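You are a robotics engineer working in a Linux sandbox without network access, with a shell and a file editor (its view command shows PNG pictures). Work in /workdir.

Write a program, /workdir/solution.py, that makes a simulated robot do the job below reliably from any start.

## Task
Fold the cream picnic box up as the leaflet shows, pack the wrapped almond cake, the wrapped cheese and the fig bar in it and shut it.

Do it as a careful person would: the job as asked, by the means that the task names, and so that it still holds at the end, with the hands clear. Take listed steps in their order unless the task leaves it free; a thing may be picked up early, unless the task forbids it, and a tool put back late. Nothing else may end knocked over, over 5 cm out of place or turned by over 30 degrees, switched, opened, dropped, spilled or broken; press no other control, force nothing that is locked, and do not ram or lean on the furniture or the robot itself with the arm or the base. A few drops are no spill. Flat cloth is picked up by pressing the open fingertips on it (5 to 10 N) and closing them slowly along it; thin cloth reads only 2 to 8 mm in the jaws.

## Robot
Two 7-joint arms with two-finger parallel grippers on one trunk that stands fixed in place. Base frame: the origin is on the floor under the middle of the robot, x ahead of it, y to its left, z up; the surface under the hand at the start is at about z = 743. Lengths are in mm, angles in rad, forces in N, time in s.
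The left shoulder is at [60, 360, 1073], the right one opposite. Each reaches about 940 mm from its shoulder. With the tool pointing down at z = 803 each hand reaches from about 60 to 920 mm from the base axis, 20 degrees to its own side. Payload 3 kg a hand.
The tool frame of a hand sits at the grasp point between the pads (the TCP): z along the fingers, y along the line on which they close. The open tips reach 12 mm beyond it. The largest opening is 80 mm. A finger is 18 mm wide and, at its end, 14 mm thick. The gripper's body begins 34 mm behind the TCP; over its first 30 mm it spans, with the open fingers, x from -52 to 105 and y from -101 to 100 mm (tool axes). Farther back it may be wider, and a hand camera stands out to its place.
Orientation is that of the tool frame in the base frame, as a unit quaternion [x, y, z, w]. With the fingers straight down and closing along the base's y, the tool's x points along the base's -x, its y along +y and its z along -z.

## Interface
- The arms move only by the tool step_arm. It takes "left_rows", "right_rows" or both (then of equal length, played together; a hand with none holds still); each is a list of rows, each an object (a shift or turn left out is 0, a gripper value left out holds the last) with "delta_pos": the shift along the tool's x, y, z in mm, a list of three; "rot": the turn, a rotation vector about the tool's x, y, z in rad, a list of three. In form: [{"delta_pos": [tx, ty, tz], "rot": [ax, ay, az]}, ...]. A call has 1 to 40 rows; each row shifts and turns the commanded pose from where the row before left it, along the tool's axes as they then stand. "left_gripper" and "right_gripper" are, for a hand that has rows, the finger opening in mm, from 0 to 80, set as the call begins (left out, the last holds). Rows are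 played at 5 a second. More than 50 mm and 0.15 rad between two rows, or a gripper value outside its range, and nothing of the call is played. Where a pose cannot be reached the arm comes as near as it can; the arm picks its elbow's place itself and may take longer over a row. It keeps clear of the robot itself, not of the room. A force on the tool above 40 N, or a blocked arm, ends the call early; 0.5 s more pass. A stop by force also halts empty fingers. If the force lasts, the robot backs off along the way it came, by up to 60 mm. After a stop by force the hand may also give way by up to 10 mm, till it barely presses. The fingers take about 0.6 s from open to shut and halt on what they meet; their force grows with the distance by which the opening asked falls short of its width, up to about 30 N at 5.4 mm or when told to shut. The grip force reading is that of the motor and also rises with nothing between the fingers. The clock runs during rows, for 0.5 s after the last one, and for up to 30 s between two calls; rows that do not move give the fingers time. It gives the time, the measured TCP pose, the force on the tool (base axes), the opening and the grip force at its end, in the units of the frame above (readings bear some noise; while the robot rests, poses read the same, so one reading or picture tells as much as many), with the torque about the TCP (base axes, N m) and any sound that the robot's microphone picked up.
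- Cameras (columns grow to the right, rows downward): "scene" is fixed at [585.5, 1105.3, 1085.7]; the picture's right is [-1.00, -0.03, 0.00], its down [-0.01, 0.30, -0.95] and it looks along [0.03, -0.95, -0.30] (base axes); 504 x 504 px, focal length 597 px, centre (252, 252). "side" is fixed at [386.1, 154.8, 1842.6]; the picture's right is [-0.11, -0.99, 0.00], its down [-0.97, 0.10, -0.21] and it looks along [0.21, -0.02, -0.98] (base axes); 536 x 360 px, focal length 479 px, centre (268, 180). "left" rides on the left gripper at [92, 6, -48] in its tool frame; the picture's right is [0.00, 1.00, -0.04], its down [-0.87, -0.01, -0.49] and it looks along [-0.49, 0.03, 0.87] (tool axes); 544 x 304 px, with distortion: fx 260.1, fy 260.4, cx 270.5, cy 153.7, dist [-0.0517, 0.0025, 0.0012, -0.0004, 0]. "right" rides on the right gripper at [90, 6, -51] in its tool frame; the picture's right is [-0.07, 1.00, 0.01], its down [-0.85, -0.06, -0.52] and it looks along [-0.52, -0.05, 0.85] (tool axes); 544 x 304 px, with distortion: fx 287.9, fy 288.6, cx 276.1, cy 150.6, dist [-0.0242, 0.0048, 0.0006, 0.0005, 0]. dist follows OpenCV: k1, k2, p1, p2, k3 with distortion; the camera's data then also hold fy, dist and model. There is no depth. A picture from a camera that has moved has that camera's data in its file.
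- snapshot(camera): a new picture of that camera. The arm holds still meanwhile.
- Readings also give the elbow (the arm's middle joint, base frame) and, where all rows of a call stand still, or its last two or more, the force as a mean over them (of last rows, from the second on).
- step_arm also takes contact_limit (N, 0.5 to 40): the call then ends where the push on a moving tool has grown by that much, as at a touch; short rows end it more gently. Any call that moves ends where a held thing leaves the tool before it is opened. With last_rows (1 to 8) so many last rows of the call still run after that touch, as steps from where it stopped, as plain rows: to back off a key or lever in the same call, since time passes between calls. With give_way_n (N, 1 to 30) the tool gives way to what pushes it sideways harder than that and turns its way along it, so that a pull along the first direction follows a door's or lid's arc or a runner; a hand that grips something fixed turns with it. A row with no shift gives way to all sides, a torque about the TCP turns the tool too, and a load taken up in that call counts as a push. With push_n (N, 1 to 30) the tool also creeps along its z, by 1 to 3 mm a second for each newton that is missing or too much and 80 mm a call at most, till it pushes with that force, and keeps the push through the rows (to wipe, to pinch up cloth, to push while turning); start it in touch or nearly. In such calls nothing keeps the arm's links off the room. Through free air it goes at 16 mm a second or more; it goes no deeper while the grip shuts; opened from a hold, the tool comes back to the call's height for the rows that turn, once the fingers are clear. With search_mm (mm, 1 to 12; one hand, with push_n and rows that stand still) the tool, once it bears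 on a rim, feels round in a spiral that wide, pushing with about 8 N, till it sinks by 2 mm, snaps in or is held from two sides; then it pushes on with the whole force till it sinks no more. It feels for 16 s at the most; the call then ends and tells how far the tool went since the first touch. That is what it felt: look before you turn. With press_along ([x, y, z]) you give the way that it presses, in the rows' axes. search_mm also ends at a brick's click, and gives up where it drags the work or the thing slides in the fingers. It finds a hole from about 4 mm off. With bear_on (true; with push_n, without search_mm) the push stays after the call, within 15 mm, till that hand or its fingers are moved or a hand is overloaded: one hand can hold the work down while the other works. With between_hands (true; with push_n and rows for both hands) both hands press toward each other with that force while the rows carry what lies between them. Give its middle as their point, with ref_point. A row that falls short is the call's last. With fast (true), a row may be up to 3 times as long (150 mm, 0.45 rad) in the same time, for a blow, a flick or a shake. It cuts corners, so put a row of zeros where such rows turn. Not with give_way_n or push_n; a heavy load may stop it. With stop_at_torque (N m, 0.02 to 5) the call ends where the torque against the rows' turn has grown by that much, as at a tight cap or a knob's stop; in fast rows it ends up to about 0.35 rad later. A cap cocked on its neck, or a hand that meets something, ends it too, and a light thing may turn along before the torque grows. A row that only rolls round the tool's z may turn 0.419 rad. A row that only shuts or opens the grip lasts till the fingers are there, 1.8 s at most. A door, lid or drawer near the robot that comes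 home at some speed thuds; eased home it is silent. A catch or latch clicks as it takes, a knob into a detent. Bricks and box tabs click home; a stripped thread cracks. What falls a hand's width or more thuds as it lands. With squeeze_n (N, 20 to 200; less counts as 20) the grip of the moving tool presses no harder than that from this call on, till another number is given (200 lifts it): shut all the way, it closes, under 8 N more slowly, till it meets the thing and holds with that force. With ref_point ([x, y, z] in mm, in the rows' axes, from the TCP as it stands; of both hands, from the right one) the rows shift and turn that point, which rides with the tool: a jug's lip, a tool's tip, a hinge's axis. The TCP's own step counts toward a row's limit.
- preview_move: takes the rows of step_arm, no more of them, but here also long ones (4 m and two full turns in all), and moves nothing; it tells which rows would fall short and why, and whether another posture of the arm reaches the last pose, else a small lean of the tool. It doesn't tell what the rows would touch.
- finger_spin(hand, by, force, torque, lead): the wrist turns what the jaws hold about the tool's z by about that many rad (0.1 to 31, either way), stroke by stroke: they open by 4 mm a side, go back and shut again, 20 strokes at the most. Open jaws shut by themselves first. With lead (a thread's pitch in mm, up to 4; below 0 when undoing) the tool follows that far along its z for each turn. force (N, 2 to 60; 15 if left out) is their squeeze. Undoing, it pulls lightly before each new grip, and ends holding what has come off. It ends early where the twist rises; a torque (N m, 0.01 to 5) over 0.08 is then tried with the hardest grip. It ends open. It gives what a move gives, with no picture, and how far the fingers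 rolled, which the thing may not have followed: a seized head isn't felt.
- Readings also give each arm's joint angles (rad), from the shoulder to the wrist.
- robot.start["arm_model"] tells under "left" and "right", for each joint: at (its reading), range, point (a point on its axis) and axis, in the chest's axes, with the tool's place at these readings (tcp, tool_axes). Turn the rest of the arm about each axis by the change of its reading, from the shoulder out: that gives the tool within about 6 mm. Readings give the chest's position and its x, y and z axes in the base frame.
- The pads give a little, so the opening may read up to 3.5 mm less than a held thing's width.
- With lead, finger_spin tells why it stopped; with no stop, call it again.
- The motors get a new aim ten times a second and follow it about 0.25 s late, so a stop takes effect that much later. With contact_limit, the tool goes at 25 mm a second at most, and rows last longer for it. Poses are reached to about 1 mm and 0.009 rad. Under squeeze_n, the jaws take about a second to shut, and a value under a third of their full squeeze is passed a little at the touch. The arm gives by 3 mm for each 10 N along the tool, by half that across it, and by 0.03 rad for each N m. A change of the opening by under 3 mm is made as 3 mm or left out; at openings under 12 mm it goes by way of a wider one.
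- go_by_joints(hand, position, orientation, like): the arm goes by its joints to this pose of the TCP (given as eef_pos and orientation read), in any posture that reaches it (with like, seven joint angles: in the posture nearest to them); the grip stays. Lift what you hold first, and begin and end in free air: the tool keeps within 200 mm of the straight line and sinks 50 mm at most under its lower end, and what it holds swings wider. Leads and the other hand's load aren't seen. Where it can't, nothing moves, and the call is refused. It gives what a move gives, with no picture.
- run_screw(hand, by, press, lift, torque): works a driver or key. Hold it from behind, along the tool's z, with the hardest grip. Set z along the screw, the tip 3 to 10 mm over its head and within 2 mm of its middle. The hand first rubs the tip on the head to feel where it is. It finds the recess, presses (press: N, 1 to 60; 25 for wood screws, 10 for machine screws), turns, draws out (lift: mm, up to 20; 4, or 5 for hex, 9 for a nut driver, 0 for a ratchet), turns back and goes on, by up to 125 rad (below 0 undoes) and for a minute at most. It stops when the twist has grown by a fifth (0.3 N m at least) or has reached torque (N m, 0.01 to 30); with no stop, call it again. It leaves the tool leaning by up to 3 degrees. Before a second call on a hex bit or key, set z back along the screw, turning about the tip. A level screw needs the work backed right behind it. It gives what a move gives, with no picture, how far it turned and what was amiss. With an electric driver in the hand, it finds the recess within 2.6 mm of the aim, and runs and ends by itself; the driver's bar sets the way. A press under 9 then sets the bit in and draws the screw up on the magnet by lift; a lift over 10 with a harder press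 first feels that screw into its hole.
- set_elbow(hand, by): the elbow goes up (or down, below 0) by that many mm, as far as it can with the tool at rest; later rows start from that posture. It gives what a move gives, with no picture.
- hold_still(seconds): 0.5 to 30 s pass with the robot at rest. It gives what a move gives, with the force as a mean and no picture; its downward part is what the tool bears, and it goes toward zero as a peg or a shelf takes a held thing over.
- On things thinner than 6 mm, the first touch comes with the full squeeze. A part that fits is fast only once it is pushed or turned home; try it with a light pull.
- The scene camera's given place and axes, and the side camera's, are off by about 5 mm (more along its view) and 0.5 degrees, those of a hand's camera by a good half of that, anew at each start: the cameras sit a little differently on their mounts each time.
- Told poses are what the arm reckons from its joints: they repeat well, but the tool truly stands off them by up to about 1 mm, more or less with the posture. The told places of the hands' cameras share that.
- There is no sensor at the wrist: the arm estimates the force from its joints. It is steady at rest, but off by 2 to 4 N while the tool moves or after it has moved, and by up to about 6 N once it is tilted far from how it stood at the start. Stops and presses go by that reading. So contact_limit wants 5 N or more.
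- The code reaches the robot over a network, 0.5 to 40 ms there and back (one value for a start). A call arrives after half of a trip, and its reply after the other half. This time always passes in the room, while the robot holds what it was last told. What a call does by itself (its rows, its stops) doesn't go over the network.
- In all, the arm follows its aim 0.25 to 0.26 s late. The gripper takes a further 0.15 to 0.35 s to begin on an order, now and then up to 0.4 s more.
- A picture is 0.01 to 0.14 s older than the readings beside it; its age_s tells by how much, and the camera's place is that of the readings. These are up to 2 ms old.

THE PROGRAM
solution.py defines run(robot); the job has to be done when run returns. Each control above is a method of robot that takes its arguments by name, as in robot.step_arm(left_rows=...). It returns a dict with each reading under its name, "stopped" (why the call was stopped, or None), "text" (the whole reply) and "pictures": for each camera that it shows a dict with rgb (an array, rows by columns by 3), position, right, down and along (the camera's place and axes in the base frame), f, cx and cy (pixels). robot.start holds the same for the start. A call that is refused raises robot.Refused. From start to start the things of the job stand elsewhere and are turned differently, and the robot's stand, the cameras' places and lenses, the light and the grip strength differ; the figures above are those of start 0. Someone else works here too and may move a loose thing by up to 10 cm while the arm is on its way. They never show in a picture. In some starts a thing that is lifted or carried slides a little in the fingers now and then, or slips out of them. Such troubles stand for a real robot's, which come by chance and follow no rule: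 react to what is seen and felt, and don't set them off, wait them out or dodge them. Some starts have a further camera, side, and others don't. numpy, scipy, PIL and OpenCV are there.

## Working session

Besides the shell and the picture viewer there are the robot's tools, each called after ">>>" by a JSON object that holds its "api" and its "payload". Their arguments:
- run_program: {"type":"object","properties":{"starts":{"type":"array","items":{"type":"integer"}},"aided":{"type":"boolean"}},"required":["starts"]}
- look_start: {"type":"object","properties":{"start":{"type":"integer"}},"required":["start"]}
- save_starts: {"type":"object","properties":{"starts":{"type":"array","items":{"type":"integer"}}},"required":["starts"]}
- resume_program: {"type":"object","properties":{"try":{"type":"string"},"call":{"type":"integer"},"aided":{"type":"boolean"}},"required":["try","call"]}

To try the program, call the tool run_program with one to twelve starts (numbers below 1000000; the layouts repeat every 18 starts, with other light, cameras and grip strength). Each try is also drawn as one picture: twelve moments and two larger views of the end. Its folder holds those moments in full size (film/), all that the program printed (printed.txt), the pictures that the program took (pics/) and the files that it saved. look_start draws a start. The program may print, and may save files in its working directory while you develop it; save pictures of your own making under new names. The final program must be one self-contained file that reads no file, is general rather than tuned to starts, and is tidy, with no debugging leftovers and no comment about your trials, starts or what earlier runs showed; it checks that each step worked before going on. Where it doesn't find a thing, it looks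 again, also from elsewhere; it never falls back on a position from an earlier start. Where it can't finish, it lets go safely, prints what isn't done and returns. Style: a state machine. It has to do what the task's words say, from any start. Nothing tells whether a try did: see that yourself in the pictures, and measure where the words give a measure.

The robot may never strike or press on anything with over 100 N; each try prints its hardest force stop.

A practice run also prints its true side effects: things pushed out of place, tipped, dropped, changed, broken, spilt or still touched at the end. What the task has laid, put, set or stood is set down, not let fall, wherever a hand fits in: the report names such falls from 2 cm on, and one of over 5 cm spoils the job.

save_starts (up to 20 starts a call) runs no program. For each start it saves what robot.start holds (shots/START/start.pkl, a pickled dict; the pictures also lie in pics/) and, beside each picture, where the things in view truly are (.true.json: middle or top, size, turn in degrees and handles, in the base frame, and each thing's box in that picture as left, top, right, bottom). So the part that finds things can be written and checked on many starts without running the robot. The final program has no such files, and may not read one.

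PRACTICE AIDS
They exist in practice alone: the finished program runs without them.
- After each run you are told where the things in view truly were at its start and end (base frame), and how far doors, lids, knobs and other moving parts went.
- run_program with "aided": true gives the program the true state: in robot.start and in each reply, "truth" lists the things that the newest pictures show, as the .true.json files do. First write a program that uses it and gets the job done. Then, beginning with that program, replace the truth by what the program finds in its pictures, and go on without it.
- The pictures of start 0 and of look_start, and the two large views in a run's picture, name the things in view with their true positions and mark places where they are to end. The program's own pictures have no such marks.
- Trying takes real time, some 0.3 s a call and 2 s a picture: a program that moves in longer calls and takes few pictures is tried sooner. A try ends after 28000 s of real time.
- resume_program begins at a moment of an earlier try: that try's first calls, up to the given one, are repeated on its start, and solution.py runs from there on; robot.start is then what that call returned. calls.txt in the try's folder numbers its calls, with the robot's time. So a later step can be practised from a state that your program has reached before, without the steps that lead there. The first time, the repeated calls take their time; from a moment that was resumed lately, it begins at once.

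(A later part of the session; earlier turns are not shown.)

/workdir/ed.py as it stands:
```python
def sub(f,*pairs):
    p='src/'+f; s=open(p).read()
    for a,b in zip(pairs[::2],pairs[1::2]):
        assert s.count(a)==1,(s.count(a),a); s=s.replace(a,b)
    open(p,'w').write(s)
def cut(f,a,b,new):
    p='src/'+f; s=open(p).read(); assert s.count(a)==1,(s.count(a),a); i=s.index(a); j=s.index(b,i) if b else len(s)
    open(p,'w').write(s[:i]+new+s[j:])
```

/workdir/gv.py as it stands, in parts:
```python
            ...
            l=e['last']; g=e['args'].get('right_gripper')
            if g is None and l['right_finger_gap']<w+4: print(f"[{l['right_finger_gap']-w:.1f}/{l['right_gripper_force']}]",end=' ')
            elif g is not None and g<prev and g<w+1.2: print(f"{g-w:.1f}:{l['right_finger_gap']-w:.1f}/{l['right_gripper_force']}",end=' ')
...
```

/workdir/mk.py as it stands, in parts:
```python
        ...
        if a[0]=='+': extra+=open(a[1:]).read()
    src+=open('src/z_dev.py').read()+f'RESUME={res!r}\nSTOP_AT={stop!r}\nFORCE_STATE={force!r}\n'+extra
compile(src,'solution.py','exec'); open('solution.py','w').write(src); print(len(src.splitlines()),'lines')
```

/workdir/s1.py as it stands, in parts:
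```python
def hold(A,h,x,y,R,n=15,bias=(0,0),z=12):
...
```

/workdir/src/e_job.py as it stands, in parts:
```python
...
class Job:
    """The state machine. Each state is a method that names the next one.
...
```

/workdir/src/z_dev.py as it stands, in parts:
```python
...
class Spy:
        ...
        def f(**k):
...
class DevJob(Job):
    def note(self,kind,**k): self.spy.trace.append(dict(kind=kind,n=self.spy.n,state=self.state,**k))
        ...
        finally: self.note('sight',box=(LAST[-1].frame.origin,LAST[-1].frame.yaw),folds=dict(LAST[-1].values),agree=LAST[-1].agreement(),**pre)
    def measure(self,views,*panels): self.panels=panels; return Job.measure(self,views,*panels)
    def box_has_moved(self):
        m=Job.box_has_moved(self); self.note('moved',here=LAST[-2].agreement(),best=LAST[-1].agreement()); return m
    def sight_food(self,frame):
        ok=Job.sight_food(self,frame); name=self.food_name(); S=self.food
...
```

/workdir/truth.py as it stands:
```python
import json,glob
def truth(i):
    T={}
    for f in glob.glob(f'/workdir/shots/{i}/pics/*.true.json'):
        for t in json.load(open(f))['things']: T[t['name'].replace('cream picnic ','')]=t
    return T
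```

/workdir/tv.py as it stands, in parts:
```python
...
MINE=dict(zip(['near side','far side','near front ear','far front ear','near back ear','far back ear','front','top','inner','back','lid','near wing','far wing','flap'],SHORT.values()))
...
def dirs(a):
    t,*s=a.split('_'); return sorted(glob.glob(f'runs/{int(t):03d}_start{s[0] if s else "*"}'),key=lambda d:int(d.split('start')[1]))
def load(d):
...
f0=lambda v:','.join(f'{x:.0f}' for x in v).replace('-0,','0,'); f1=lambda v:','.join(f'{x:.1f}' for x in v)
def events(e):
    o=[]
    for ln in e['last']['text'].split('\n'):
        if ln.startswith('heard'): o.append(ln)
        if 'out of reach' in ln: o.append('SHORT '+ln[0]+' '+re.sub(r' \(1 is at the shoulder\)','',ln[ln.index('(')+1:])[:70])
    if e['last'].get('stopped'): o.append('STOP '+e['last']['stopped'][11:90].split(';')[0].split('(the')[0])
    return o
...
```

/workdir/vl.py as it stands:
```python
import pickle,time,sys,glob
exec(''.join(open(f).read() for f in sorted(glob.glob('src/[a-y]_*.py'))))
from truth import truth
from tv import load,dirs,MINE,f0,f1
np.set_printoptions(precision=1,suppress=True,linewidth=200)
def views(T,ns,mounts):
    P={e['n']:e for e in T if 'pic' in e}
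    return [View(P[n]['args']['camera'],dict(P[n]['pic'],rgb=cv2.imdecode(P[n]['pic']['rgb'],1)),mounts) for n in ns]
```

```bash
cd /workdir && python3 tv.py 61_188 | cut -c1-900; python3 tv.py 61_188 raise_sides | cut -c1-150 | head -42
```

```text
061_start188 |find_blank@0 (1,3,4,0.2 a87) |crease_sides@9 m78/78 (0,3,1,0.2 a87) |check_tray@31 (0,4,1,0.3 a86 R30/34 L38/36 RB0/1 LB0/1) |raise_sides@35 m63/64 |check_tray@47 (0,4,1,-0.2 a59 R81/83 L53/48 RB0/-4 LB0/1) |raise_sides@51 m58/61 |check_tray@63 (-11,3,1,-1.2 a50 R65/83 L75/52 RB0/-4 LB0/1) |raise_sides@67 m37/48 |check_tray@79 (-4,5,1,-0.7 a59 R77/83 L62/52 RB0/-5 LB0/1) |raise_sides@83 m40/46 [91 SHORT r row 8: the arm would meet the other arm; short by 5.0 mm and 0.0 rad)] |check_tray@96 (-7,5,1,-1.2 a57 R74/83 L68/54 RB0/-5 LB0/1) |give_up@100 <<Not done: folding the box, packing the fig bar, packing the almond cake, packing the cheese, shutting the lid>> END L=54 R=83 RF=-4 RB=-5 RW=1 cake(-70,-516,23) cheese(-3,-555,21) fig(65,-562,20)
36 raise_:932 L(150,200,201.2)F(0,-1,0) R(-170,-191,170.1)F(1,-2,-0)
37 raise_:933 L(170,-1,70.8)F(0,0,-0)g70.0>69.9/0.1
38 raise_:933 R(-165,1,71.0)F(0,-4,0)g70.0>69.9/0.1
40 raise_:935 L(169,1,7.1)F(1,0,-1) R(-165,-1,7.0)F(1,-4,-1)
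41 raise_:935 L(146,-0,14.1)F(6,0,5) R(-142,1,11.3)F(-8,-5,3) L=45 R=44 box=501,305,732,3/0
42 raise_:935 L(146,-2,13.0)F(4,1,3) R(-141,-1,10.9)F(-5,-1,4) L=46 box=501,304,732,3/0
43 raise_:938 L(104,-1,31.2)F(6,-1,1) R(-104,1,23.4)F(-7,-2,0) L=92 R=100 box=502,303,732,3/0
44 raise_:938 L(90,-0,23.6)F(15,1,6) R(-96,1,8.1)F(-14,-4,-2) L=72 R=141 RF=-7 RB=-7 F=0 box=512,304,735,3/2
45 raise_:938 L(89,0,22.1)F(13,1,4) R(-96,1,8.4)F(-14,-4,-1) R=144 RF=-17 RB=-18
46 raise_:938 L(127,-1,25.9)F(-1,-1,0) R(-127,-0,18.1)F(1,-2,-2) L=48 R=85 RF=-4 RB=-4 RW=1 box=515,303,732,3/0
47 raise_:939 L(148,-0,130.6)F(1,-1,1) R(-148,-1,128.1)F(0,-2,-1) R=83 box=514,303,732,3/0
52 raise_:932 L(150,200,200.0)F(-1,0,0) R(-169,-190,170.0)F(-1,-5,-1)
53 raise_:933 L(133,-1,71.2)F(1,-2,-0)g70.0>69.9/0.1
54 raise_:933 R(-154,0,77.0)F(0,-4,-1)g70.0>69.9/0.0
56 raise_:935 L(133,1,6.6)F(0,-1,2) R(-155,-0,11.1)F(0,-3,0)
57 raise_:935 L(108,-0,11.1)F(4,-1,-0) R(-129,1,16.4)F(-4,-4,0) L=65 R=93 box=515,304,732,3/0
58 raise_:935 L(93,-2,10.8)F(3,1,-1) R(-141,-2,15.3)F(-1,-2,1) L=68 box=500,302,732,3/0
59 raise_:938 L(109,-0,11.9)F(8,-1,2) R(-103,0,22.1)F(-8,-1,0) L=92 R=103 box=504,302,733,3/1
60 raise_:938 L(110,-1,14.6)F(7,-2,6) R(-93,1,10.0)F(-10,-1,-0) L=74 R=137 B=1 box=515,303,736,3/2
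61 raise_:938 L(110,-1,14.6)F(7,-2,7) R(-93,1,9.9)F(-10,-1,-1)
62 raise_:938 L(106,-0,10.3)F(2,-1,-0) R(-127,-0,16.9)F(1,-2,-0) L=66 R=96 box=500,301,739,3/4
63 raise_:939 L(148,0,129.6)F(0,-1,0) R(-148,-0,129.8)F(1,-3,-3) L=52 R=83 B=0 box=505,302,732,3/0
68 raise_:932 L(151,201,199.6)F(0,0,0) R(-170,-190,170.8)F(1,-3,-1)
69 raise_:933 L(145,-1,81.2)F(0,-1,-1)g70.0>69.9/0.0
70 raise_:933 R(-132,-0,70.5)F(-1,-1,2)g70.0>69.9/0.1
72 raise_:935 L(145,-0,14.8)F(0,-1,0) R(-134,0,5.7)F(0,-1,0)
73 raise_:935 L(120,0,19.7)F(3,0,-0) R(-107,0,10.6)F(-3,-2,-0) L=76 R=94 box=508,301,732,2/0
74 raise_:935 L(125,2,19.8)F(2,0,-0) R(-101,-2,10.2)F(-1,-1,-1) L=77 box=513,301,732,3/0
75 raise_:938 L(101,-0,21.0)F(6,-1,2) R(-107,0,10.6)F(-2,-1,-0) L=86 R=121 box=505,301,732,3/0
76 raise_:938 L(91,0,14.6)F(6,-1,9) R(-107,0,10.2)F(-3,-1,0) L=91 R=138 RF=-5 RB=-6 box=501,301,732,3/0
77 raise_:938 L(90,0,14.5)F(6,-1,9) R=139 RF=-7 RB=-7
78 raise_:938 L(121,0,20.7)F(3,-1,1) R(-107,-0,10.1)F(-2,-1,0) L=75 R=96 RF=-4 RB=-5 box=515,301,733,3/1
79 raise_:939 L(148,1,130.0)F(1,0,0) R(-148,-0,129.5)F(0,-2,-0) L=52 R=83 box=518,301,732,3/0
84 raise_:932 L(150,201,199.5)F(1,1,0) R(-170,-192,170.3)F(0,-3,-0)
85 raise_:933 L(134,-0,71.9)F(0,-1,0)g70.0>69.9/0.0
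86 raise_:933 R(-147,1,80.6)F(1,-2,0)g70.0>69.9/0.0
88 raise_:935 L(132,0,6.1)F(0,-1,0) R(-147,0,14.9)F(0,-3,0)
89 raise_:935 L(108,0,11.8)F(3,0,1) R(-122,0,19.1)F(-4,-3,-0) L=74 R=93 box=515,301,732,2/0
90 raise_:935 L(93,1,11.1)F(3,-1,0) R(-136,-1,18.8)F(-1,-3,-3) box=501,301,732,3/0
91 raise_:938 L(108,0,11.2)F(4,-1,0) R(-108,0,22.0)F(-6,-3,-1) L=89 SHORT r row 8: the arm would meet the other arm; short by 5.0 mm and 0.0 rad)
92 raise_:938 L(108,0,11.9)F(6,0,2) R(-103,0,22.2)F(-8,-3,2) L=93 R=103 box=503,301,732,3/0
93 raise_:938 L(109,0,14.5)F(7,-1,7) R(-94,1,9.7)F(-9,-2,-1) L=76 R=136 B=1 box=514,302,736,3/3
```

```bash
cd /workdir && python3 - <<'E'
from tv import *
for d in dirs('61'):
    T=load(d); o=[d[5:]]
    for e in T:
        if e['kind']=='call' and e['stack'][0][0] in('raise_sides','raise_wings') and e['name']=='hold_still':
            W=e['W']; o.append(f"{W['L']:.0f}/{W['R']:.0f} dx{W['box'][0]-e['box'][0][0]:.0f}" if 'sides' in e['stack'][0][0] else f"W{W['LW']:.0f}/{W['RW']:.0f}")
    print(*o)
E
```

```text
061_start180 127/136 dx2
061_start181 135/134 dx-1 W152/154
061_start182 131/135 dx-0 W156/156
061_start188 72/144 dx12 74/137 dx15 91/139 dx1 76/136 dx14
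061_start190 134/134 dx-1 W172/70 W101/156
061_start192 133/134 dx-1 W157/149
061_start193 114/139 dx6 127/95 dx2 W151/155
061_start194 134/135 dx-1 W1/0 W172/71 W101/152
061_start195 132/135 dx0 W153/155
```

```bash
cd /workdir && cat > sv.py <<'E'
from tv import *
for d in dirs(sys.argv[1]):
    T=load(d); C=[e for e in T if e['kind']=='call' and e['name']!='snapshot']
    for i,e in enumerate(C):
        if e['stack'][0][0]==sys.argv[2] and e['name']=='hold_still':
            o=[d[5:]]; a,b=('R','L') if 'sides' in sys.argv[2] else ('RW','LW')
            o.append(f"rest {C[i-5]['W'][a]:.0f}/{C[i-5]['W'][b]:.0f}")
            for c in (C[i-2],e):
                W=c['W']; l=c['last']; B=Rot.from_euler('z',c['box'][1],degrees=True).as_matrix()
                P=[(np.array(l[h+'_eef_pos'])+Rot.from_quat(l[h+'_orientation']).apply((s*8.6,0,12))-c['box'][0])@B for h,s in(('left',1),('right',-1))]
                F=[np.array(l[h+'_ft_force'])@B for h in('left','right')]
                o.append(f"| {W[a]:.0f}/{W[b]:.0f} dx{((W['box'][:3]-c['box'][0])@B)[0]:.0f} "+' '.join(f"({p[0]:.0f},{p[2]:.0f})F{f[0]:.0f},{f[2]:.0f}" for p,f in zip(P,F)))
            print(*o)
E
python3 sv.py 61 raise_sides | grep -v 188; python3 sv.py 61 raise_wings; python3 sv.py 61 crease_wings; python3 tv.py 61_194 | grep -o 'crease_wings.*find_food@' | cut -c1-700
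```

```text
061_start180 rest 33/37 | 97/92 dx-0 (95,30)F7,0 (-96,27)F-8,-1 | 136/127 dx2 (78,23)F8,3 (-82,21)F-6,4
061_start181 rest 33/36 | 97/96 dx-0 (94,28)F6,0 (-96,29)F-8,1 | 134/135 dx-1 (78,21)F4,6 (-80,22)F-5,5
061_start182 rest 34/36 | 95/93 dx-0 (95,28)F7,2 (-97,29)F-7,2 | 135/131 dx-0 (79,21)F4,6 (-82,21)F-5,5
061_start190 rest 34/36 | 96/97 dx-0 (96,29)F3,1 (-96,27)F-6,-0 | 134/134 dx-1 (79,22)F2,3 (-82,20)F-4,4
061_start192 rest 32/38 | 95/96 dx-1 (95,30)F6,1 (-97,28)F-9,-0 | 134/133 dx-1 (77,23)F4,7 (-82,21)F-5,5
061_start193 rest 32/37 | 95/93 dx1 (96,29)F8,1 (-96,26)F-9,-0 | 139/114 dx6 (81,23)F8,6 (-84,18)F-9,4
061_start193 rest 80/65 | 93/99 dx1 (99,11)F8,-1 (-93,23)F-8,1 | 95/127 dx2 (99,11)F7,-1 (-84,16)F-7,6
061_start194 rest 33/36 | 95/95 dx-1 (95,28)F9,1 (-97,27)F-9,0 | 135/134 dx-1 (79,21)F5,9 (-81,20)F-7,5
061_start195 rest 33/36 | 95/95 dx0 (96,29)F8,-0 (-96,28)F-7,2 | 135/132 dx0 (79,21)F6,5 (-81,20)F-4,4
061_start181 rest 35/36 | 92/92 dx1 (93,24)F6,0 (-93,24)F-7,2 | 154/152 dx1 (73,12)F4,4 (-74,13)F-1,7
061_start182 rest 34/36 | 93/92 dx-0 (92,23)F9,1 (-93,24)F-9,0 | 156/156 dx0 (73,11)F4,6 (-73,12)F-5,6
061_start190 rest 37/33 | 92/95 dx-1 (92,22)F7,-1 (-93,26)F-5,-0 | 70/172 dx-22 (75,9)F4,-0 (-73,13)F-5,4
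061_start190 rest 50/101 | 92/101 dx-2 (91,21)F5,0 (-96,3)F-8,-0 | 156/101 dx-1 (74,10)F3,6 (-96,3)F-6,-1
061_start192 rest 34/36 | 93/97 dx-1 (92,23)F13,4 (-92,25)F-11,2 | 149/157 dx-4 (72,13)F3,8 (-75,13)F-6,6
061_start193 rest 34/35 | 93/94 dx0 (92,24)F9,-0 (-93,23)F-10,1 | 155/151 dx0 (73,12)F6,6 (-74,12)F-5,7
061_start194 rest 0/1 | 0/1 dx-0 (91,51)F-0,-0 (-90,38)F-2,-0 | 0/1 dx-0 (48,26)F-1,2 (-61,18)F-1,-0
061_start194 rest 34/37 | 81/113 dx-8 (92,26)F6,10 (-91,26)F-9,3 | 71/172 dx-20 (74,9)F7,2 (-75,12)F-8,5
061_start194 rest 43/101 | 93/101 dx-2 (91,21)F8,3 (-96,3)F-8,-1 | 152/101 dx-2 (75,11)F5,6 (-96,4)F-9,-1
061_start195 rest 35/35 | 95/95 dx1 (92,23)F9,0 (-92,22)F-7,1 | 155/153 dx1 (74,12)F5,5 (-74,12)F-1,5
061_start181 rest 0/0 | 14/13 dx-0 (136,0)F27,0 (-137,0)F-28,3 | 65/67 dx0 (110,25)F4,0 (-111,28)F-4,0
061_start182 rest 0/0 | 20/18 dx-2 (135,0)F24,3 (-134,0)F-28,7 | 65/68 dx-2 (111,25)F6,0 (-110,27)F-7,-0
061_start190 rest 0/0 | 18/17 dx-3 (135,0)F22,2 (-137,0)F-28,4 | 69/63 dx-0 (111,25)F1,1 (-111,26)F-5,-1
061_start192 rest 0/0 | 14/14 dx-2 (135,0)F29,2 (-138,0)F-29,5 | 64/67 dx-2 (111,25)F8,0 (-112,26)F-7,2
061_start193 rest 0/0 | 17/16 dx-2 (135,1)F26,1 (-137,-1)F-27,0 | 64/66 dx-1 (111,26)F6,-0 (-112,26)F-7,0
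061_start194 rest 0/0 | 15/15 dx-3 (135,1)F27,4 (-137,0)F-28,2 | 64/69 dx-3 (110,26)F4,0 (-112,27)F-7,1
061_start195 rest 0/0 | 16/17 dx-2 (134,0)F26,0 (-137,0)F-27,5 | 66/66 dx-1 (111,25)F5,-1 (-112,26)F-5,0
crease_wings@196 m59/61 |check_lid@210 (0,0,1,0.1 a75 B27/27 Fl53/54 RW34/34 LW33/37) |raise_wings@214 m59/58 |check_lid@227 (-1,0,1,0.1 a78 B23/24 Fl54/54 RW43/43 LW102/101) |raise_wings@231 m56/50 |check_lid@244 (0,0,1,0.0 a86 B19/20 Fl53/54 RW87/88 LW101/101) |find_food@248 a66 |pick_food@257 w64 (fig 0,1,2 -0d s-1.9,-1.5,-0.4 a87) w85 |place_food@305 m71/73 w73 |find_food@315 a65 |pick_food@324 w76 (alm 1,0,2 0d s-1.3,-0.9,-1.7 a99) w93 |place_food@375 m81/83 w98 |find_food@
```

```bash
cd /workdir && python3 tv.py 61_194 215 227;  python3 tv.py 61_194 | grep -o 'fold_back@.*crease_wings' | cut -c1-500; python3 tv.py 61_192 raise_wings | tail -8; python3 tv.py 61_181 raise_wings | tail -9
```

```text
215 raise_:1191 L(150,192,232.4)F(0,-1,3) box=572,150,739,32/0
216 raise_:1192 L(157,209,128.9)F(1,-3,4)g70.0>70.1/0.0 box=572,151,739,32/0
217 raise_:1192 R(-158,209,130.1)F(-2,0,1)g70.0>70.1/0.0
219 raise_:1194 L(158,236,71.7)F(0,-2,2) R(-158,235,71.4)F(-2,-1,1)
220 raise_:1194 L(132,235,74.8)F(3,-1,1) R(-133,235,75.7)F(-5,0,0) B=26 LW=46 RW=44 box=573,149,739,32/0
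221 raise_:1194 L(133,253,10.3)F(5,-3,5) R(-133,256,11.4)F(-6,0,3) B=24 Lid=0 LW=48 RW=40 box=566,154,779,32/24
222 raise_:1196 L(101,254,25.6)F(6,-1,10) R(-100,255,25.8)F(-9,-1,3) LW=113 RW=81 box=562,152,780,32/24
223 raise_:1196 L(83,255,6.0)F(7,-1,2) R(-83,257,9.4)F(-9,0,6) LW=172 RW=71 box=551,146,785,32/24
224 raise_:1196 L(82,255,5.8)F(7,-2,2) R(-83,257,9.4)F(-8,0,5)
225 raise_:1196 L(95,254,21.3)F(-1,0,1) R(-94,255,23.4)F(-1,0,2) Lid=-1 LW=150 RW=52 box=549,143,791,32/25
226 raise_:1197 L(96,232,79.0)F(2,-1,2) R(-95,233,81.2)F(-1,2,0) B=23 LW=131 box=565,132,774,31/15
227 raise_:1198 L(150,188,178.4)F(0,0,2) R(-150,191,180.1)F(-2,2,-0) B=24 Lid=-2 LW=101 RW=43 box=570,141,739,35/0
fold_back@156 m92/91 |check_lid@174 (0,0,1,0.1 a76 B29/0 Fl46/54 RW-6/0 LW15/1) |raise_wings@178 m49/48 |check_lid@191 (0,0,1,0.2 a85 B26/26 Fl51/54 RW-1/0 LW-1/1) |crease_wings
211 raise_:1194 L(131,236,73.9)F(8,1,-3) R(-133,236,74.2)F(-5,-1,2) B=26 Lid=0 LW=47 RW=46 box=573,151,744,32/0
212 raise_:1194 L(131,254,10.7)F(6,2,0) R(-132,255,11.5)F(-3,-2,3) B=24 Lid=-1 LW=49 RW=45 box=568,156,783,32/23
213 raise_:1196 L(101,254,23.3)F(13,2,4) R(-100,255,25.0)F(-11,0,2) LW=97 RW=93 box=569,156,783,32/23
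214 raise_:1196 L(81,253,10.1)F(4,-1,9) R(-83,256,10.0)F(-6,1,6) Lid=0 LW=156 RW=147 box=566,155,785,32/24
215 raise_:1196 L(80,253,9.7)F(3,-1,8) R(-83,256,9.8)F(-6,1,6) LW=157 RW=149
216 raise_:1196 L(94,253,22.1)F(3,1,-1) R(-94,255,23.9)F(-3,-1,1) LW=118 RW=101
217 raise_:1197 L(95,233,79.7)F(3,0,-1) R(-94,234,81.5)F(-3,-2,0) Lid=-2 LW=106 RW=98 box=572,150,755,32/7
218 raise_:1198 L(149,190,179.2)F(3,-1,-0) R(-150,192,179.9)F(-1,-1,1) B=26 LW=91 RW=86 box=572,149,743,32/0
200 raise_:1194 L(158,237,71.4)F(0,-3,-0) R(-157,235,71.7)F(2,-1,1)
201 raise_:1194 L(132,235,74.8)F(4,-1,-0) R(-132,234,76.3)F(-4,-1,0) B=26 LW=46 RW=45 box=577,150,749,33/0
202 raise_:1194 L(134,255,9.6)F(3,-2,1) R(-132,254,11.6)F(-3,-3,4) B=24 Lid=-1 LW=45 RW=44 box=574,156,789,33/23
203 raise_:1196 L(101,255,23.7)F(6,-1,0) R(-101,254,24.0)F(-7,-2,2) LW=92 RW=92 box=573,156,789,33/23
204 raise_:1196 L(82,254,9.2)F(4,-2,5) R(-82,255,10.4)F(-2,-2,8) Lid=0 LW=151 RW=153 box=573,156,791,33/24
205 raise_:1196 R(-82,255,10.0)F(-1,-2,7) LW=152 RW=154
206 raise_:1196 L(95,254,22.5)F(0,-3,-0) R(-95,254,22.8)F(1,-1,-2) Lid=-1 LW=108 RW=109 box=574,156,789,33/23
207 raise_:1197 L(93,232,82.2)F(0,-1,-0) R(-93,232,82.8)F(0,0,-1) B=23 Lid=-2 LW=102 RW=104 box=577,149,759,33/6
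208 raise_:1198 L(148,189,181.2)F(0,-1,-1) R(-147,188,181.0)F(2,-2,-0) B=25 LW=88 RW=90 box=577,149,749,33/0
```

```bash
cd /workdir && python3 - <<'E'
from ed import *
sub('z_dev.py',"    def measure(self,views,*panels): self.panels=panels; return Job.measure(self,views,*panels)\n",
"""    def measure(self,views,*panels):
        self.note('measure',views=[v.n for v in views],box0=(self.box.origin,self.box.yaw),folds0=dict(self.folds),mounts=dict(self.mounts),panels=panels)
        self.panels=panels; return Job.measure(self,views,*panels)
""")
E
python3 - <<'E'
from tv import *
for d in dirs('61'):
    T=load(d); o=[d[5:]]; ag=[]
    for e in T:
        if e['kind']=='sight' and len(e['views'])>1:
            W=e['W']; err=np.r_[e['box'][0],e['box'][1]]-W['box']; ag.append(f"{e['state'][6]}{e['agree']*100:.0f}")
            bad=[f"{MINE[k]}{e['folds'][k]:.0f}/{W.get(MINE[k],np.nan):.0f}" for k in e['loose'] if abs(e['folds'][k]-W.get(MINE[k],0))>4.5 and not(k=='back' and abs(W['B'])<1)]
            if bad or np.linalg.norm(err[:2])>2.5 or abs(err[3])>.6: o.append(f"{e['state']}@{e['n']}({f0(err[:2])},{err[3]:.1f} {' '.join(bad)})")
    print(*o,'\n    ',*ag,'| m',*[f"{(e['best']-e['here'])*100:.0f}" for e in T if e['kind']=='moved'],'|',*[e['text'] for e in T if e['kind']=='text'])
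E
```

```text
061_start180 check_tray@46(3,1,0.5 ) check_tray@63(2,1,0.3 ) check_tray@157(-1,1,-0.2 RB105/92 LB90/97) check_front@166(12,5,-1.3 T12/76 LF105/90) check_front@184(9,5,-2.2 T6/76 LF105/90 RF95/90) check_front@204(7,3,-2.5 T9/76 LF105/90 RF98/90) 
     l94 _93 t94 t92 t89 t89 f77 f73 t73 f24 t79 f23 t78 f22 t78 | m -0 -0 0 78 1 6 18 -0 63 1 63 1 60 |
061_start181 check_front@113(0,-1,-0.1 F42/46 T12/1 LF80/74 RF82/78) check_lid@449(0,-1,0.1 B38/33 Fl36/59) check_lid@464(0,-1,-0.3 B28/15 RW95/89) check_lid@479(0,-1,-0.1 B29/16 RW95/89) check_lid@494(0,-1,-0.2 B28/17 Fl44/68) 
     l95 _95 t93 t88 t85 t84 f58 f54 r92 l92 l86 l84 l84 l87 l73 l74 l73 l69 | m -1 0 2 33 -0 2 6 0 1 -1 3 2 3 5 0 4 0 9 6 10 4 | w75 w86 w86 w73 w84 w99 w66 w88 w98
061_start182 check_front@112(0,-0,0.1 F41/47 T15/1 LF78/72 RF82/78) check_lid@202(0,-0,0.2 LW32/36) 
     l90 _91 t93 t73 t68 t71 f52 f55 r94 l90 l82 l76 l81 l78 | m 0 -1 5 27 8 -1 0 0 0 0 -2 0 -0 1 | w73 w84 w57 w80 w88 w97 w83 w99 w99 (a96 Lid89.8)
061_start188 find_blank@9(1,3,0.2 ) crease_sides@22(0,3,0.2 ) check_tray@35(0,4,0.3 ) check_tray@51(0,4,-0.2 L53/48) check_tray@67(-11,3,-1.2 R65/83 L75/52) check_tray@83(-4,5,-0.7 R77/83 L62/52 RB0/-5) check_tray@100(-7,5,-1.2 R74/83 L68/54 RB0/-5) 
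     l87 _87 t86 t59 t50 t59 t57 | m 0 1 3 11 6 |
061_start190 find_blank@9(2,3,0.0 ) crease_sides@22(2,3,0.1 ) check_tray@34(2,3,0.1 ) check_tray@51(2,5,0.1 ) check_tray@69(2,3,-0.2 ) check_front@86(1,3,-0.0 ) check_front@99(2,3,-0.0 ) lock_front@130(2,3,0.2 ) check_lid@143(2,2,0.3 ) check_lid@165(5,-1,0.4 ) check_lid@183(4,-1,0.4 ) check_lid@200(5,-1,0.2 ) check_lid@217(1,3,-0.0 ) check_lid@408(5,-1,0.1 ) check_lid@423(141,-59,48.4 B23/36 Fl10/39 RW39/90 LW-11/100) check_lid@430(127,-49,45.0 B31/36 Fl-6/39 RW33/90 LW0/100) check_lid@437(100,-52,41.2 B28/36 Fl17/39 RW39/90 LW29/100) check_lid@444(76,-86,31.3 Fl-18/39 RW40/90 LW23/100) check_lid@451(76,-89,29.2 Fl-1/39 RW-1/90) check_lid@458(78,-91,25.5 Fl-12/39 RW1/90 LW11/100) check_lid@465(79,-94,24.7 B29/36 Fl-2/39 RW1/90 LW16/100) check_lid@472(78,-96,24.7 B29/36 Fl-3/39 RW6/90 LW24/100) check_lid@479(78,-96,24.4 B29/36 Fl1/39 RW6/90 LW16/100) check_lid@486(74,-90,22.5 B30/36 Fl-2/39 LW20/100) check_lid@493(67,-84,17.5 Fl-7/39 RW103/90 LW11/100) 
     l93 _93 t89 t84 t82 f55 f55 r81 l92 l81 l77 l77 l77 l80 l13 l10 l18 l16 l12 l12 l14 l14 l14 l12 l14 | m 0 3 1 3 1 -0 0 -0 2 -5 -5 -3 -0 31 14 19 -5 4 19 15 17 18 16 16 16 | w69 w67 w67 w61 w75 w93 w74 w87 w92
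061_start192 check_tray@68(-1,3,-0.2 ) check_tray@86(-1,2,0.0 RB98/93) check_lid@165(-2,2,-0.2 ) check_lid@436(-1,-1,-0.4 B44/56 Fl64/60) check_lid@450(-1,-1,0.1 B45/55 Fl44/60) check_lid@465(-1,-1,0.1 B46/54 Fl68/60) check_lid@479(0,-1,0.0 B47/54 Fl12/60) 
     l95 _95 t94 t91 t88 t90 f65 f70 r89 l90 l81 l84 l79 l81 l74 l56 l69 l53 | m 0 2 1 68 3 3 5 0 0 0 2 2 6 1 -0 3 -4 -9 -9 1 9 | w80 w85 w69 w84 w96 w96 w72 w98 w98
061_start193 check_lid@205(0,-1,0.2 Fl46/54 RW-6/0 LW-6/1) check_lid@447(-1,0,-0.1 B36/30) check_lid@461(0,-0,-0.1 B14/49 RW94/89) check_lid@473(0,-1,0.0 B14/4) check_lid@489(0,0,0.2 B31/20 RW94/89 LW56/88) check_lid@505(-1,1,-0.0 B35/24 Fl36/62 RW95/89 LW52/88) 
     l95 _95 t68 t83 t81 t73 t75 f45 f60 r78 l81 l78 l80 l84 l85 l80 l79 l78 l75 l71 | m 0 6 0 1 68 3 4 3 -1 -0 0 0 2 1 3 4 2 25 1 0 -2 1 3 | w74 w82 w57 w78 w91 w99 w71 w88 w97
061_start194 check_lid@178(0,-0,0.1 Fl46/54 RW-6/0 LW15/1) check_lid@476(-1,1,-0.2 B38/32 Fl64/59 LW90/100) check_lid@491(0,-0,-0.2 B28/16 RW93/88 LW115/100) check_lid@506(0,0,0.1 B30/17 Fl68/64 RW93/88 LW116/100) check_lid@521(-1,0,0.1 B29/16 RW93/88 LW115/100) 
     l92 _92 t90 t94 t91 t92 f67 f59 r92 l90 l76 l85 l75 l78 l86 l86 l76 l73 l74 l75 | m 0 0 -0 85 0 2 0 -1 -1 1 -1 -5 2 2 1 -1 -6 1 1 3 2 3 6 | w64 w85 w73 w76 w93 w98 w82 w97 w96
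061_start195 check_tray@32(0,2,0.4 ) check_lid@179(0,-0,0.1 Fl37/54 RW-10/0 LW-9/1) check_lid@461(0,-0,0.1 B40/33 Fl52/59) check_lid@476(0,-0,0.3 B41/33 Fl16/59) check_lid@493(0,-0,0.1 B41/33 Fl15/59) check_lid@510(0,-1,0.4 B41/33 Fl53/59) 
     l94 _94 t95 t91 t91 t94 f70 f67 r95 l92 l85 l87 l86 l84 l75 l72 l72 l74 | m 1 3 0 39 -1 0 1 -0 1 1 2 1 3 3 1 10 6 12 14 11 3 | w84 w85 w74 w70 w85 w89 w48 w69 w96
```

```bash
cd /workdir && python3 - <<'E'
from vl import *
for a in ('61_188','61_190','61_181'):
    T=load(dirs(a)[0])
    for e in T:
        if e['kind']=='call' and 2<=e['n']<=9:
            l=e['last']; print(e['n'],e['name'][:4],l['t'],l['left_eef_pos'],l['right_eef_pos'],e.get('pic',{}).get('age_s',''), l['text'].split('\n')[-1][:30] if 'reach' in l['text'] else '')
        if e['kind']=='sight' and 9<e['n']<36: print({k:v.round(1).tolist() for k,v in e['mounts'].items()})
E
```

```text
2 step 3.8 [460.0, 287.1, 936.9] [559.6, -47.6, 939.6]  
3 snap 3.8 [460.0, 287.1, 936.9] [559.6, -47.6, 939.6] 0.124 
4 snap 3.8 [460.0, 287.1, 936.9] [559.6, -47.6, 939.6] 0.106 
5 snap 3.8 [460.0, 287.1, 936.9] [559.6, -47.6, 939.6] 0.123 
6 step 6.6 [320.4, 227.2, 960.0] [546.4, 36.8, 965.4]  
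7 snap 6.6 [320.4, 227.2, 960.0] [546.4, 36.8, 965.4] 0.112 
8 snap 6.6 [320.4, 227.2, 960.0] [546.4, 36.8, 965.4] 0.118 
9 snap 6.6 [320.4, 227.2, 960.0] [546.4, 36.8, 965.4] 0.101 
{'left': [-1.4, -0.0, -1.1, 0.2, -0.3, -0.4], 'right': [-0.3, 2.9, -0.7, 0.2, 0.1, -0.3], 'scene': [-1.8, -1.2, -2.3, -0.3, -0.5, 0.0]}
{'left': [-1.4, -1.7, 1.0, 0.2, -0.3, -0.4], 'right': [0.1, 1.3, 1.5, 0.3, 0.1, -0.3], 'scene': [-1.0, 0.7, -2.2, -0.4, -0.6, 0.0]}
2 step 4.1 [592.9, 418.4, 956.1] [619.0, 32.6, 950.8]  
3 snap 4.1 [592.9, 418.4, 956.1] [619.0, 32.6, 950.8] 0.093 
4 snap 4.1 [592.9, 418.4, 956.1] [619.0, 32.6, 950.8] 0.091 
5 snap 4.1 [592.9, 418.4, 956.1] [619.0, 32.6, 950.8] 0.081 
6 step 6.9 [466.7, 417.1, 979.1] [558.9, 77.3, 975.0]  
7 snap 6.9 [466.7, 417.1, 979.1] [558.9, 77.3, 975.0] 0.109 
8 snap 6.9 [466.7, 417.1, 979.1] [558.9, 77.3, 975.0] 0.107 
9 snap 6.9 [466.7, 417.1, 979.1] [558.9, 77.3, 975.0] 0.087 
{'left': [0.2, 4.0, 2.9, 0.4, 0.1, 0.1], 'right': [1.7, 4.5, -2.2, 0.3, 0.3, 0.2], 'scene': [0.7, -4.9, 2.4, -0.4, -0.1, 0.6]}
{'left': [0.2, 2.4, 5.3, 0.4, 0.1, 0.0], 'right': [1.7, 3.4, 0.3, 0.4, 0.4, 0.2], 'scene': [1.7, -2.5, 3.2, -0.4, -0.2, 0.5]}
2 step 4.1 [586.0, 539.0, 941.9] [620.2, 151.9, 944.8]  
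3 snap 4.1 [586.0, 539.0, 941.9] [620.2, 151.9, 944.8] 0.032 
4 snap 4.1 [586.0, 539.0, 941.9] [620.2, 151.9, 944.8] 0.051 
5 snap 4.1 [586.0, 539.0, 941.9] [620.2, 151.9, 944.8] 0.088 
6 step 6.9 [510.0, 493.3, 964.6] [563.0, 195.3, 967.0]  
7 snap 6.9 [510.0, 493.3, 964.6] [563.0, 195.3, 967.0] 0.037 
8 snap 6.9 [510.0, 493.3, 964.6] [563.0, 195.3, 967.0] 0.022 
9 snap 6.9 [510.0, 493.3, 964.6] [563.0, 195.3, 967.0] 0.126 
{'left': [-1.2, 1.7, 3.5, -0.2, 0.3, 0.0], 'right': [0.1, -2.5, -6.2, -0.1, -0.2, -0.1], 'scene': [-3.5, 5.6, -9.7, 0.5, 0.3, -0.1]}
{'left': [-1.2, 2.0, 3.0, -0.2, 0.3, 0.0], 'right': [0.1, -2.2, -6.7, -0.1, -0.2, -0.1], 'scene': [-3.3, 5.2, -9.7, 0.6, 0.3, -0.1]}
```

```bash
cd /workdir && python3 tv.py 61_180 roll_front lock_front | sed -n '6,30p' | cut -c1-140; python3 - <<'E'
from tv import *
for d in dirs('61'):
    T=load(d); print(d[5:],*[f"{e['n']}{e['stack'][0]}{e['last']['text'].split('heard')[1][:16]}T{e['W']['T']:.0f}" for e in T if e['kind']=='call' and 'heard' in e['last']['text']])
E
```

```text
117 roll_f:1068 R(-49,-104,45.6)F(-3,1,2) L=89 F=89 T=81 I=24 box=493,296,742,4/0
118 roll_f:1070 R(-49,-101,45.4)F(-1,0,1)g73.3>73.1/0.1 L=88 R=88 LF=89 RF=89 F=87 T=82 I=25
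119 roll_f:1070 R(-49,-98,45.3)F(-1,-1,1)g66.7>67.1/0.0 LF=90
120 roll_f:1070 R(-49,-94,45.3)F(1,0,2)g60.0>60.3/1.0 LF=89 F=85 T=83
121 roll_f:1070 R(-49,-92,45.4)F(0,-2,1)g53.3>53.3/0.1 LF=90 F=86 I=26
122 roll_f:1070 R(-49,-89,45.1)F(1,-2,1)g46.7>46.1/0.2 LF=89
123 roll_f:1070 R(-50,-85,44.8)F(0,-2,1)g40.0>41.0/1.9 LF=92 RF=92 F=89 T=82 I=25
124 roll_f:1071 R(-49,-86,35.9)F(0,1,4) L=89 R=89 LF=93 RF=93 F=90 T=89 I=34
125 roll_f:1072 R(-49,-94,27.1)F(0,-2,4)g30.0>29.5/2.8 L=90 LF=90 RF=90 F=89 T=94 I=56
126 lock_f:1084 R(-50,-96,19.5)F(0,3,2) R=90 I=63
127 lock_f:1085 R(-50,-100,20.1)F(-4,-3,5)g0.0>11.7/39.1 L=88 R=89 F=90 T=72 I=109 box=494,298,742,3/0
128 lock_f:1086 R(-51,-98,20.0)F(-2,1,-0) R=88 T=64 I=115 box=493,298,743,3/0
129 lock_f:1087 box=494,298,743,3/0
130 lock_f:1088 R(-49,-99,20.0)F(-3,-2,1) L=89 R=89 T=76 I=104 box=494,298,743,4/0
131 lock_f:1089 R(-49,-101,18.3)F(0,-1,-0)g20.0>19.9/0.0 L=88 R=88 I=103 box=493,297,742,3/0
132 lock_f:1090 R(-49,-98,8.7)F(-1,-4,7) L=89 R=89 T=77 I=102
133 lock_f:1084 R(-50,-97,18.6)F(0,-1,-2) R=88 T=78 I=101 box=492,298,743,3/0
134 lock_f:1085 R(-49,-99,19.5)F(-2,-1,0)g0.0>11.4/38.6 R=89 T=75 I=105 box=493,298,743,3/0
135 lock_f:1086 R(-49,-98,20.4)F(0,0,-3) L=88 R=88 T=64 I=116 box=492,297,743,3/0
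136 lock_f:1087
137 lock_f:1088 R(-49,-100,20.4)F(2,1,3) T=73 I=107
138 lock_f:1089 R(-49,-101,18.3)F(-1,-1,-0)g20.0>19.8/0.1 I=106 box=493,297,742,3/0
139 lock_f:1090 R(-49,-99,8.9)F(-2,-2,5) T=76 I=103
140 lock_f:1084 R(-50,-97,18.8)F(-1,0,-2) L=89 box=493,297,743,3/0
141 lock_f:1085 R(-49,-99,19.6)F(-1,-1,0)g0.0>11.6/39.4 R=89 T=74 I=107 box=493,298,743,3/0
061_start180
061_start181 132('lock_front', 1088): click, click
sT80
061_start182 135('lock_front', 1085): click, click
sT79 138('lock_front', 1088): click, click
sT80
061_start188
061_start190 118('lock_front', 1088): click, clickT80
061_start192 139('lock_front', 1085): click, click
sT79 142('lock_front', 1088): click, click
sT80
061_start193 156('lock_front', 1084): click, click
sT80 160('lock_front', 1088): click, click
sT80
061_start194 136('lock_front', 1090): click, click
sT80
061_start195 134('lock_front', 1088): click, click
sT80
```

```bash
cd /workdir && python3 - <<'E'
from tv import *
for d in dirs('61'):
    T=load(d); k=0; o=[]
    for e in T:
        if e['kind']=='state' and e['state']=='pick_food': k+=1
        if e['kind']=='call' and k==2 and e['stack'][0][0] in('pick_food','place_food'):
            l=e['last']; w=e['W']['cake']['size'][1]
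            if l['right_gripper_force']>.7 or events(e): o.append(f"{e['args'].get('right_gripper',w)-w:.1f}>{l['right_finger_gap']-w:.1f}/{l['right_gripper_force']}".replace('0.0>','>')+('!' if events(e) else '')+(f"F{np.linalg.norm(l['right_ft_force']):.0f}" if np.linalg.norm(l['right_ft_force'])>5 else ''))
    if d[-3:] in('195','194','181'): print(d[5:],w,*o)
E
```

```text
061_start181 48.0 -0.6>-0.4/1.2 -1.1>-1.0/0.8 -2.6>-2.6/1.4 -3.1>-3.2/1.4 -3.6>-3.5/1.4 -4.1>-3.8/1.3 -4.6>-4.3/2.0 >-4.3/1.9 >-4.3/1.6 >-4.3/2.2 >-4.3/2.1 >-4.3/2.3 >-4.3/1.5 >-4.3/1.8 >-4.3/2.4 >-4.3/2.4 >-4.3/1.8 >-4.3/1.2 >-4.3/1.9 >-4.3/1.9 >-4.3/1.5
061_start194 54.0 -1.4>-1.2/1.9 >-1.2/1.2 >-1.5/1.1 >-1.2/1.2 -1.9>-2.2/0.9! -2.4>-3.4/1.6 -2.9>-4.1/1.6! -3.4>-4.1/1.2! -3.9>-3.8/1.6 -4.4>-4.4/1.5! -4.9>-7.3/4.2 >-5.0/7.8 >-5.0/2.3 >-5.0/2.0 >-5.0/1.6 >-5.0/1.8 >-5.0/1.8 >-5.0/1.8 >-5.0/2.0 >-5.0/2.0 >-5.0/1.5 >-5.0/1.5 >-5.0/1.4 >-5.0/2.0 >-5.0/1.5
061_start195 50.0 -0.6>-0.7/1.3 -1.1>-2.7/1.3 -1.6>-1.6/0.9 -2.1>-2.0/0.7! -2.6>-2.5/1.2! -3.1>-3.2/0.6! -3.6>-10.4/8.2! >-3.4/0.8 >-3.4/1.0 -4.6>-4.5/1.2! -5.1>-5.1/1.4! -5.6>-5.5/1.5 -6.1>-10.5/16.2! >-5.8/1.2 >-5.5/1.6 -6.6>-6.0/1.4 -7.1>-6.6/1.8 >-6.7/1.3 >-6.5/1.8 >-6.7/2.0 -7.6>-14.0/9.9! >-7.6/1.3 >-7.6/1.2 >-7.4/2.0 -8.1>-7.9/2.2 >-7.9/2.5 >-7.9/2.1 >-7.9/2.2 >-8.1/1.0! >-8.1/0.8 >-8.1/0.9 >-8.1/0.9 >-8.1/0.9 >-8.1/0.9 >-8.1/0.9 >-8.1/1.2 >-8.1/0.9 >-7.9/2.3
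```

```bash
cd /workdir && cat > fv.py <<'E'
from tv import *
key=sys.argv[1]
for d in sum([dirs(a) for a in sys.argv[2:]],[]):
    T=load(d); o=[]; name=None; S=max(e['last']['right_gripper_force'] for e in T if e['kind']=='call'); hold=[]; t=0
    for e in T:
        if e['kind']=='food': name={'fig bar':'fig','almond cake':'cake'}.get(e['name'],e['name'])
        if e['kind']=='call':
            l=e['last']; dt=l['t']-t; t=l['t']
        if e['kind']=='call' and name==key and e['stack'][0][0] in('pick_food','place_food'):
            w=e['W'][key]['size'][1]; a=e['args'].get('right_gripper')
            if a is not None and (l['right_gripper_force']>.6 or events(e)) and a-w<2: o.append(f"{w-a:.1f}{'>%.1f'%(w-l['right_finger_gap']) if abs(a-l['right_finger_gap'])>.45 else ''}/{l['right_gripper_force']}"+('!' if events(e) else '')+(f"t{dt:.1f}" if dt>1 and 0 else ''))
            elif a is None and e['stack'][0][0]=='place_food' and l['right_finger_gap']<w+2: hold.append(l['right_gripper_force'])
    if o: print(d[5:],f"S{S:.0f} w{w}",*o,f"hold {np.mean(hold) if hold else 0:.1f}")
E
python3 fv.py cake 55 56 58 59 61
```

```text
Traceback (most recent call last):
  File "/workdir/fv.py", line 4, in <module>
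    T=load(d); o=[]; name=None; S=max(e['last']['right_gripper_force'] for e in T if e['kind']=='call'); hold=[]; t=0
                                  ~~~^^^^^^^^^^^^^^^^^^^^^^^^^^^^^^^^^^^^^^^^^^^^^^^^^^^^^^^^^^^^^^^^^^
  File "/workdir/fv.py", line 4, in <genexpr>
    T=load(d); o=[]; name=None; S=max(e['last']['right_gripper_force'] for e in T if e['kind']=='call'); hold=[]; t=0
                                      ~~~~~~~~~^^^^^^^^^^^^^^^^^^^^^^^
KeyError: 'right_gripper_force'
```

```bash
cd /workdir && sed -i "s/e\['last'\]\['right_gripper_force'\] for/e['last'].get('right_gripper_force',0) for/" fv.py && python3 fv.py cake 55 56 58 59 61; python3 fv.py fig 58 59 61; python3 fv.py cheese 61
```

```text
Traceback (most recent call last):
  File "/workdir/fv.py", line 8, in <module>
    l=e['last']; dt=l['t']-t; t=l['t']
                    ~^^^^^
KeyError: 't'
Traceback (most recent call last):
  File "/workdir/fv.py", line 8, in <module>
    l=e['last']; dt=l['t']-t; t=l['t']
                    ~^^^^^
KeyError: 't'
Traceback (most recent call last):
  File "/workdir/fv.py", line 8, in <module>
    l=e['last']; dt=l['t']-t; t=l['t']
                    ~^^^^^
KeyError: 't'
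```

```bash
cd /workdir && sed -i "s/; dt=l\['t'\]-t; t=l\['t'\]/; dt=0/" fv.py && python3 fv.py cake 55 56 58 59 61; python3 fv.py fig 58 59 61; python3 fv.py cheese 61
```

```text
055_start9 S44 w48.0 -0.5/0.7 -0.1/0.7 0.3/1.2 0.7>2.5/1.6 1.1>2.8/1.8 hold 1.5
055_start16 S43 w50.0 0.8/0.7 1.6/1.0 2.0/0.9 2.4>3.9/1.0 2.8/1.4! 3.2/1.6! 3.6/1.7 4.0/1.8 hold 3.1
056_start1 S33 w48.0 0.6/1.9 hold 2.0
056_start2 S36 w51.0 0.8/2.0 hold 1.8
056_start6 S22 w47.0 0.5/0.7 2.0>2.8/0.8! 2.5/0.9 3.0/1.0 3.5/1.3 4.0>7.6/12.6! 4.5>5.5/0.7! 5.0/1.9 hold 1.9
056_start7 S35 w49.0 0.0/0.9 1.0/2.2 hold 2.4
056_start11 S33 w50.0 1.1/1.8 hold 2.4
058_start111 S40 w51.0 0.5/1.3 1.5>3.2/1.7 hold 1.1
058_start113 S31 w50.0 1.0/0.7 1.5/1.8 hold 1.9
058_start125 S24 w54.0 1.0>0.5/1.8 hold 1.5
059_start112 S30 w50.0 0.7/0.8 1.2/1.2 1.7>2.7/0.9 2.2>3.0/1.5 2.7/1.5 3.2/0.7! 3.7>10.3/9.3! 4.2/1.3! 4.7/1.5 5.2>11.1/11.1! hold 1.7
061_start181 S29 w48.0 0.6/1.2 1.1/0.8 2.1>2.9/0.7 2.6/1.4 3.1/1.4 3.6/1.4 4.1/1.3 4.6/2.0 hold 1.9
061_start182 S40 w51.0 0.2/1.3 0.7/1.5 1.2>3.0/1.7 1.7/1.7 hold 2.3
061_start190 S34 w52.0 1.1/1.7 1.6/1.7 hold 2.4
061_start192 S40 w53.0 0.6>0.1/2.5 hold 2.0
061_start193 S43 w51.0 0.8/1.7 1.3/1.8 hold 2.0
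061_start194 S36 w54.0 0.4>-0.1/0.7 1.4/1.9 1.9/0.9! 2.4>3.4/1.6 2.9>4.1/1.6! 3.4>4.1/1.2! 3.9/1.6 4.4/1.5! 4.9>7.3/4.2 hold 1.7
061_start195 S31 w50.0 0.6/1.3 1.1>2.7/1.3 1.6/0.9 2.1/0.7! 2.6/1.2! 3.1/0.6! 3.6>10.4/8.2! 4.6/1.2! 5.1/1.4! 5.6/1.5 6.1>10.5/16.2! 6.6>6.0/1.4 7.1>6.6/1.8 7.6>14.0/9.9! 8.1/2.2 hold 1.1
058_start111 S40 w33.0 0.8/2.0 hold 2.0
058_start113 S31 w33.0 0.6/0.8 0.8>0.3/1.1 hold 1.1
058_start125 S24 w34.0 0.4/1.1 0.6>1.2/4.4 hold 4.0
059_start112 S30 w33.0 0.7/0.8 0.9>1.7/4.5 hold 4.2
061_start181 S29 w31.0 0.3/1.1 hold 2.1
061_start182 S40 w35.0 0.6/1.2 hold 2.2
061_start190 S34 w31.0 0.5/2.1 hold 1.3
061_start192 S40 w30.0 -0.6/0.7 0.2/1.4 hold 1.8
061_start193 S43 w33.0 0.5/1.3 hold 1.6
061_start194 S36 w34.0 -0.4/0.7 0.4/1.2 hold 0.9
061_start195 S31 w32.0 0.5/1.9 hold 2.1
061_start181 S29 w45.0 -0.3/1.3 0.3/2.3 hold 2.4
061_start182 S40 w44.0 0.6/3.0 hold 2.6
061_start190 S34 w40.0 0.6>0.1/2.1 hold 2.6
061_start192 S40 w44.0 -0.0/2.2 hold 2.2
061_start193 S43 w44.0 -0.0/1.7 hold 1.6
061_start194 S36 w44.0 0.6/2.4 hold 2.6
061_start195 S31 w43.0 0.6/1.8 hold 1.4
```

```bash
cd /workdir && python3 tv.py 61_195 pick_food | grep -n -B1 -A1 'g6[0-9]\|,7\.[0-9])F([-0-9,]*)$' | cut -c1-100 | sed -n 1,14p; cat > x2.py <<'E'
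import numpy as np
def run(robot):
    def cake(r): return [t for t in r['truth'] if 'cake' in t['name']][0]
    r=robot.snapshot(camera='right'); w=cake(r)['size'][1]; z0=cake(r)['centre'][2]
    def go(rows,**k):
        r=robot.step_arm(right_rows=[dict(delta_pos=[0,0,z]) for z in rows],**k); return r
    f=lambda r:f"{w-r['right_finger_gap']:.1f}/{r['right_gripper_force']}"+('!' if r.get('stopped') else '')
    for depth in DEPTHS:
        go([0],right_gripper=w+4); o=[f(go([0],right_gripper=w-depth))]
        o+=[f(robot.hold_still(seconds=.5)) for _ in range(4)]
        r=go([-3]*3); o+=['up',f(r)]+[f(robot.hold_still(seconds=.5)) for _ in range(3)]
        r=robot.hold_still(seconds=2); o+=[f(r),cake(r)['centre'][2]-z0,cake(r)['tilt'],cake(r)['size']]
        go([(r['right_eef_pos'][2]-robot.start['right_eef_pos'][2])/3]*3); print(depth,*o)
    open('/nonexistent')
E
(cat x2.py; echo "DEPTHS=(0.2,0.4,0.6,0.8,1.0,1.3,1.6,2.0,2.5,0.6)") > solution.py
```

```text
(no output)
```

```bash
cd /workdir && python3 - <<'E'
from tv import *
for a in('61_195','61_181'):
  T=load(dirs(a)[0]); print([e['n'] for e in T if e['kind']=='call' and len(e['stack'])==1 and e['stack'][0][0]=='pick_food'])
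E
```

```text
[225, 227, 229, 271, 294, 296, 298, 362, 363, 386, 388, 390, 428]
[223, 225, 227, 273, 296, 298, 300, 338, 362, 364, 366, 415]
```

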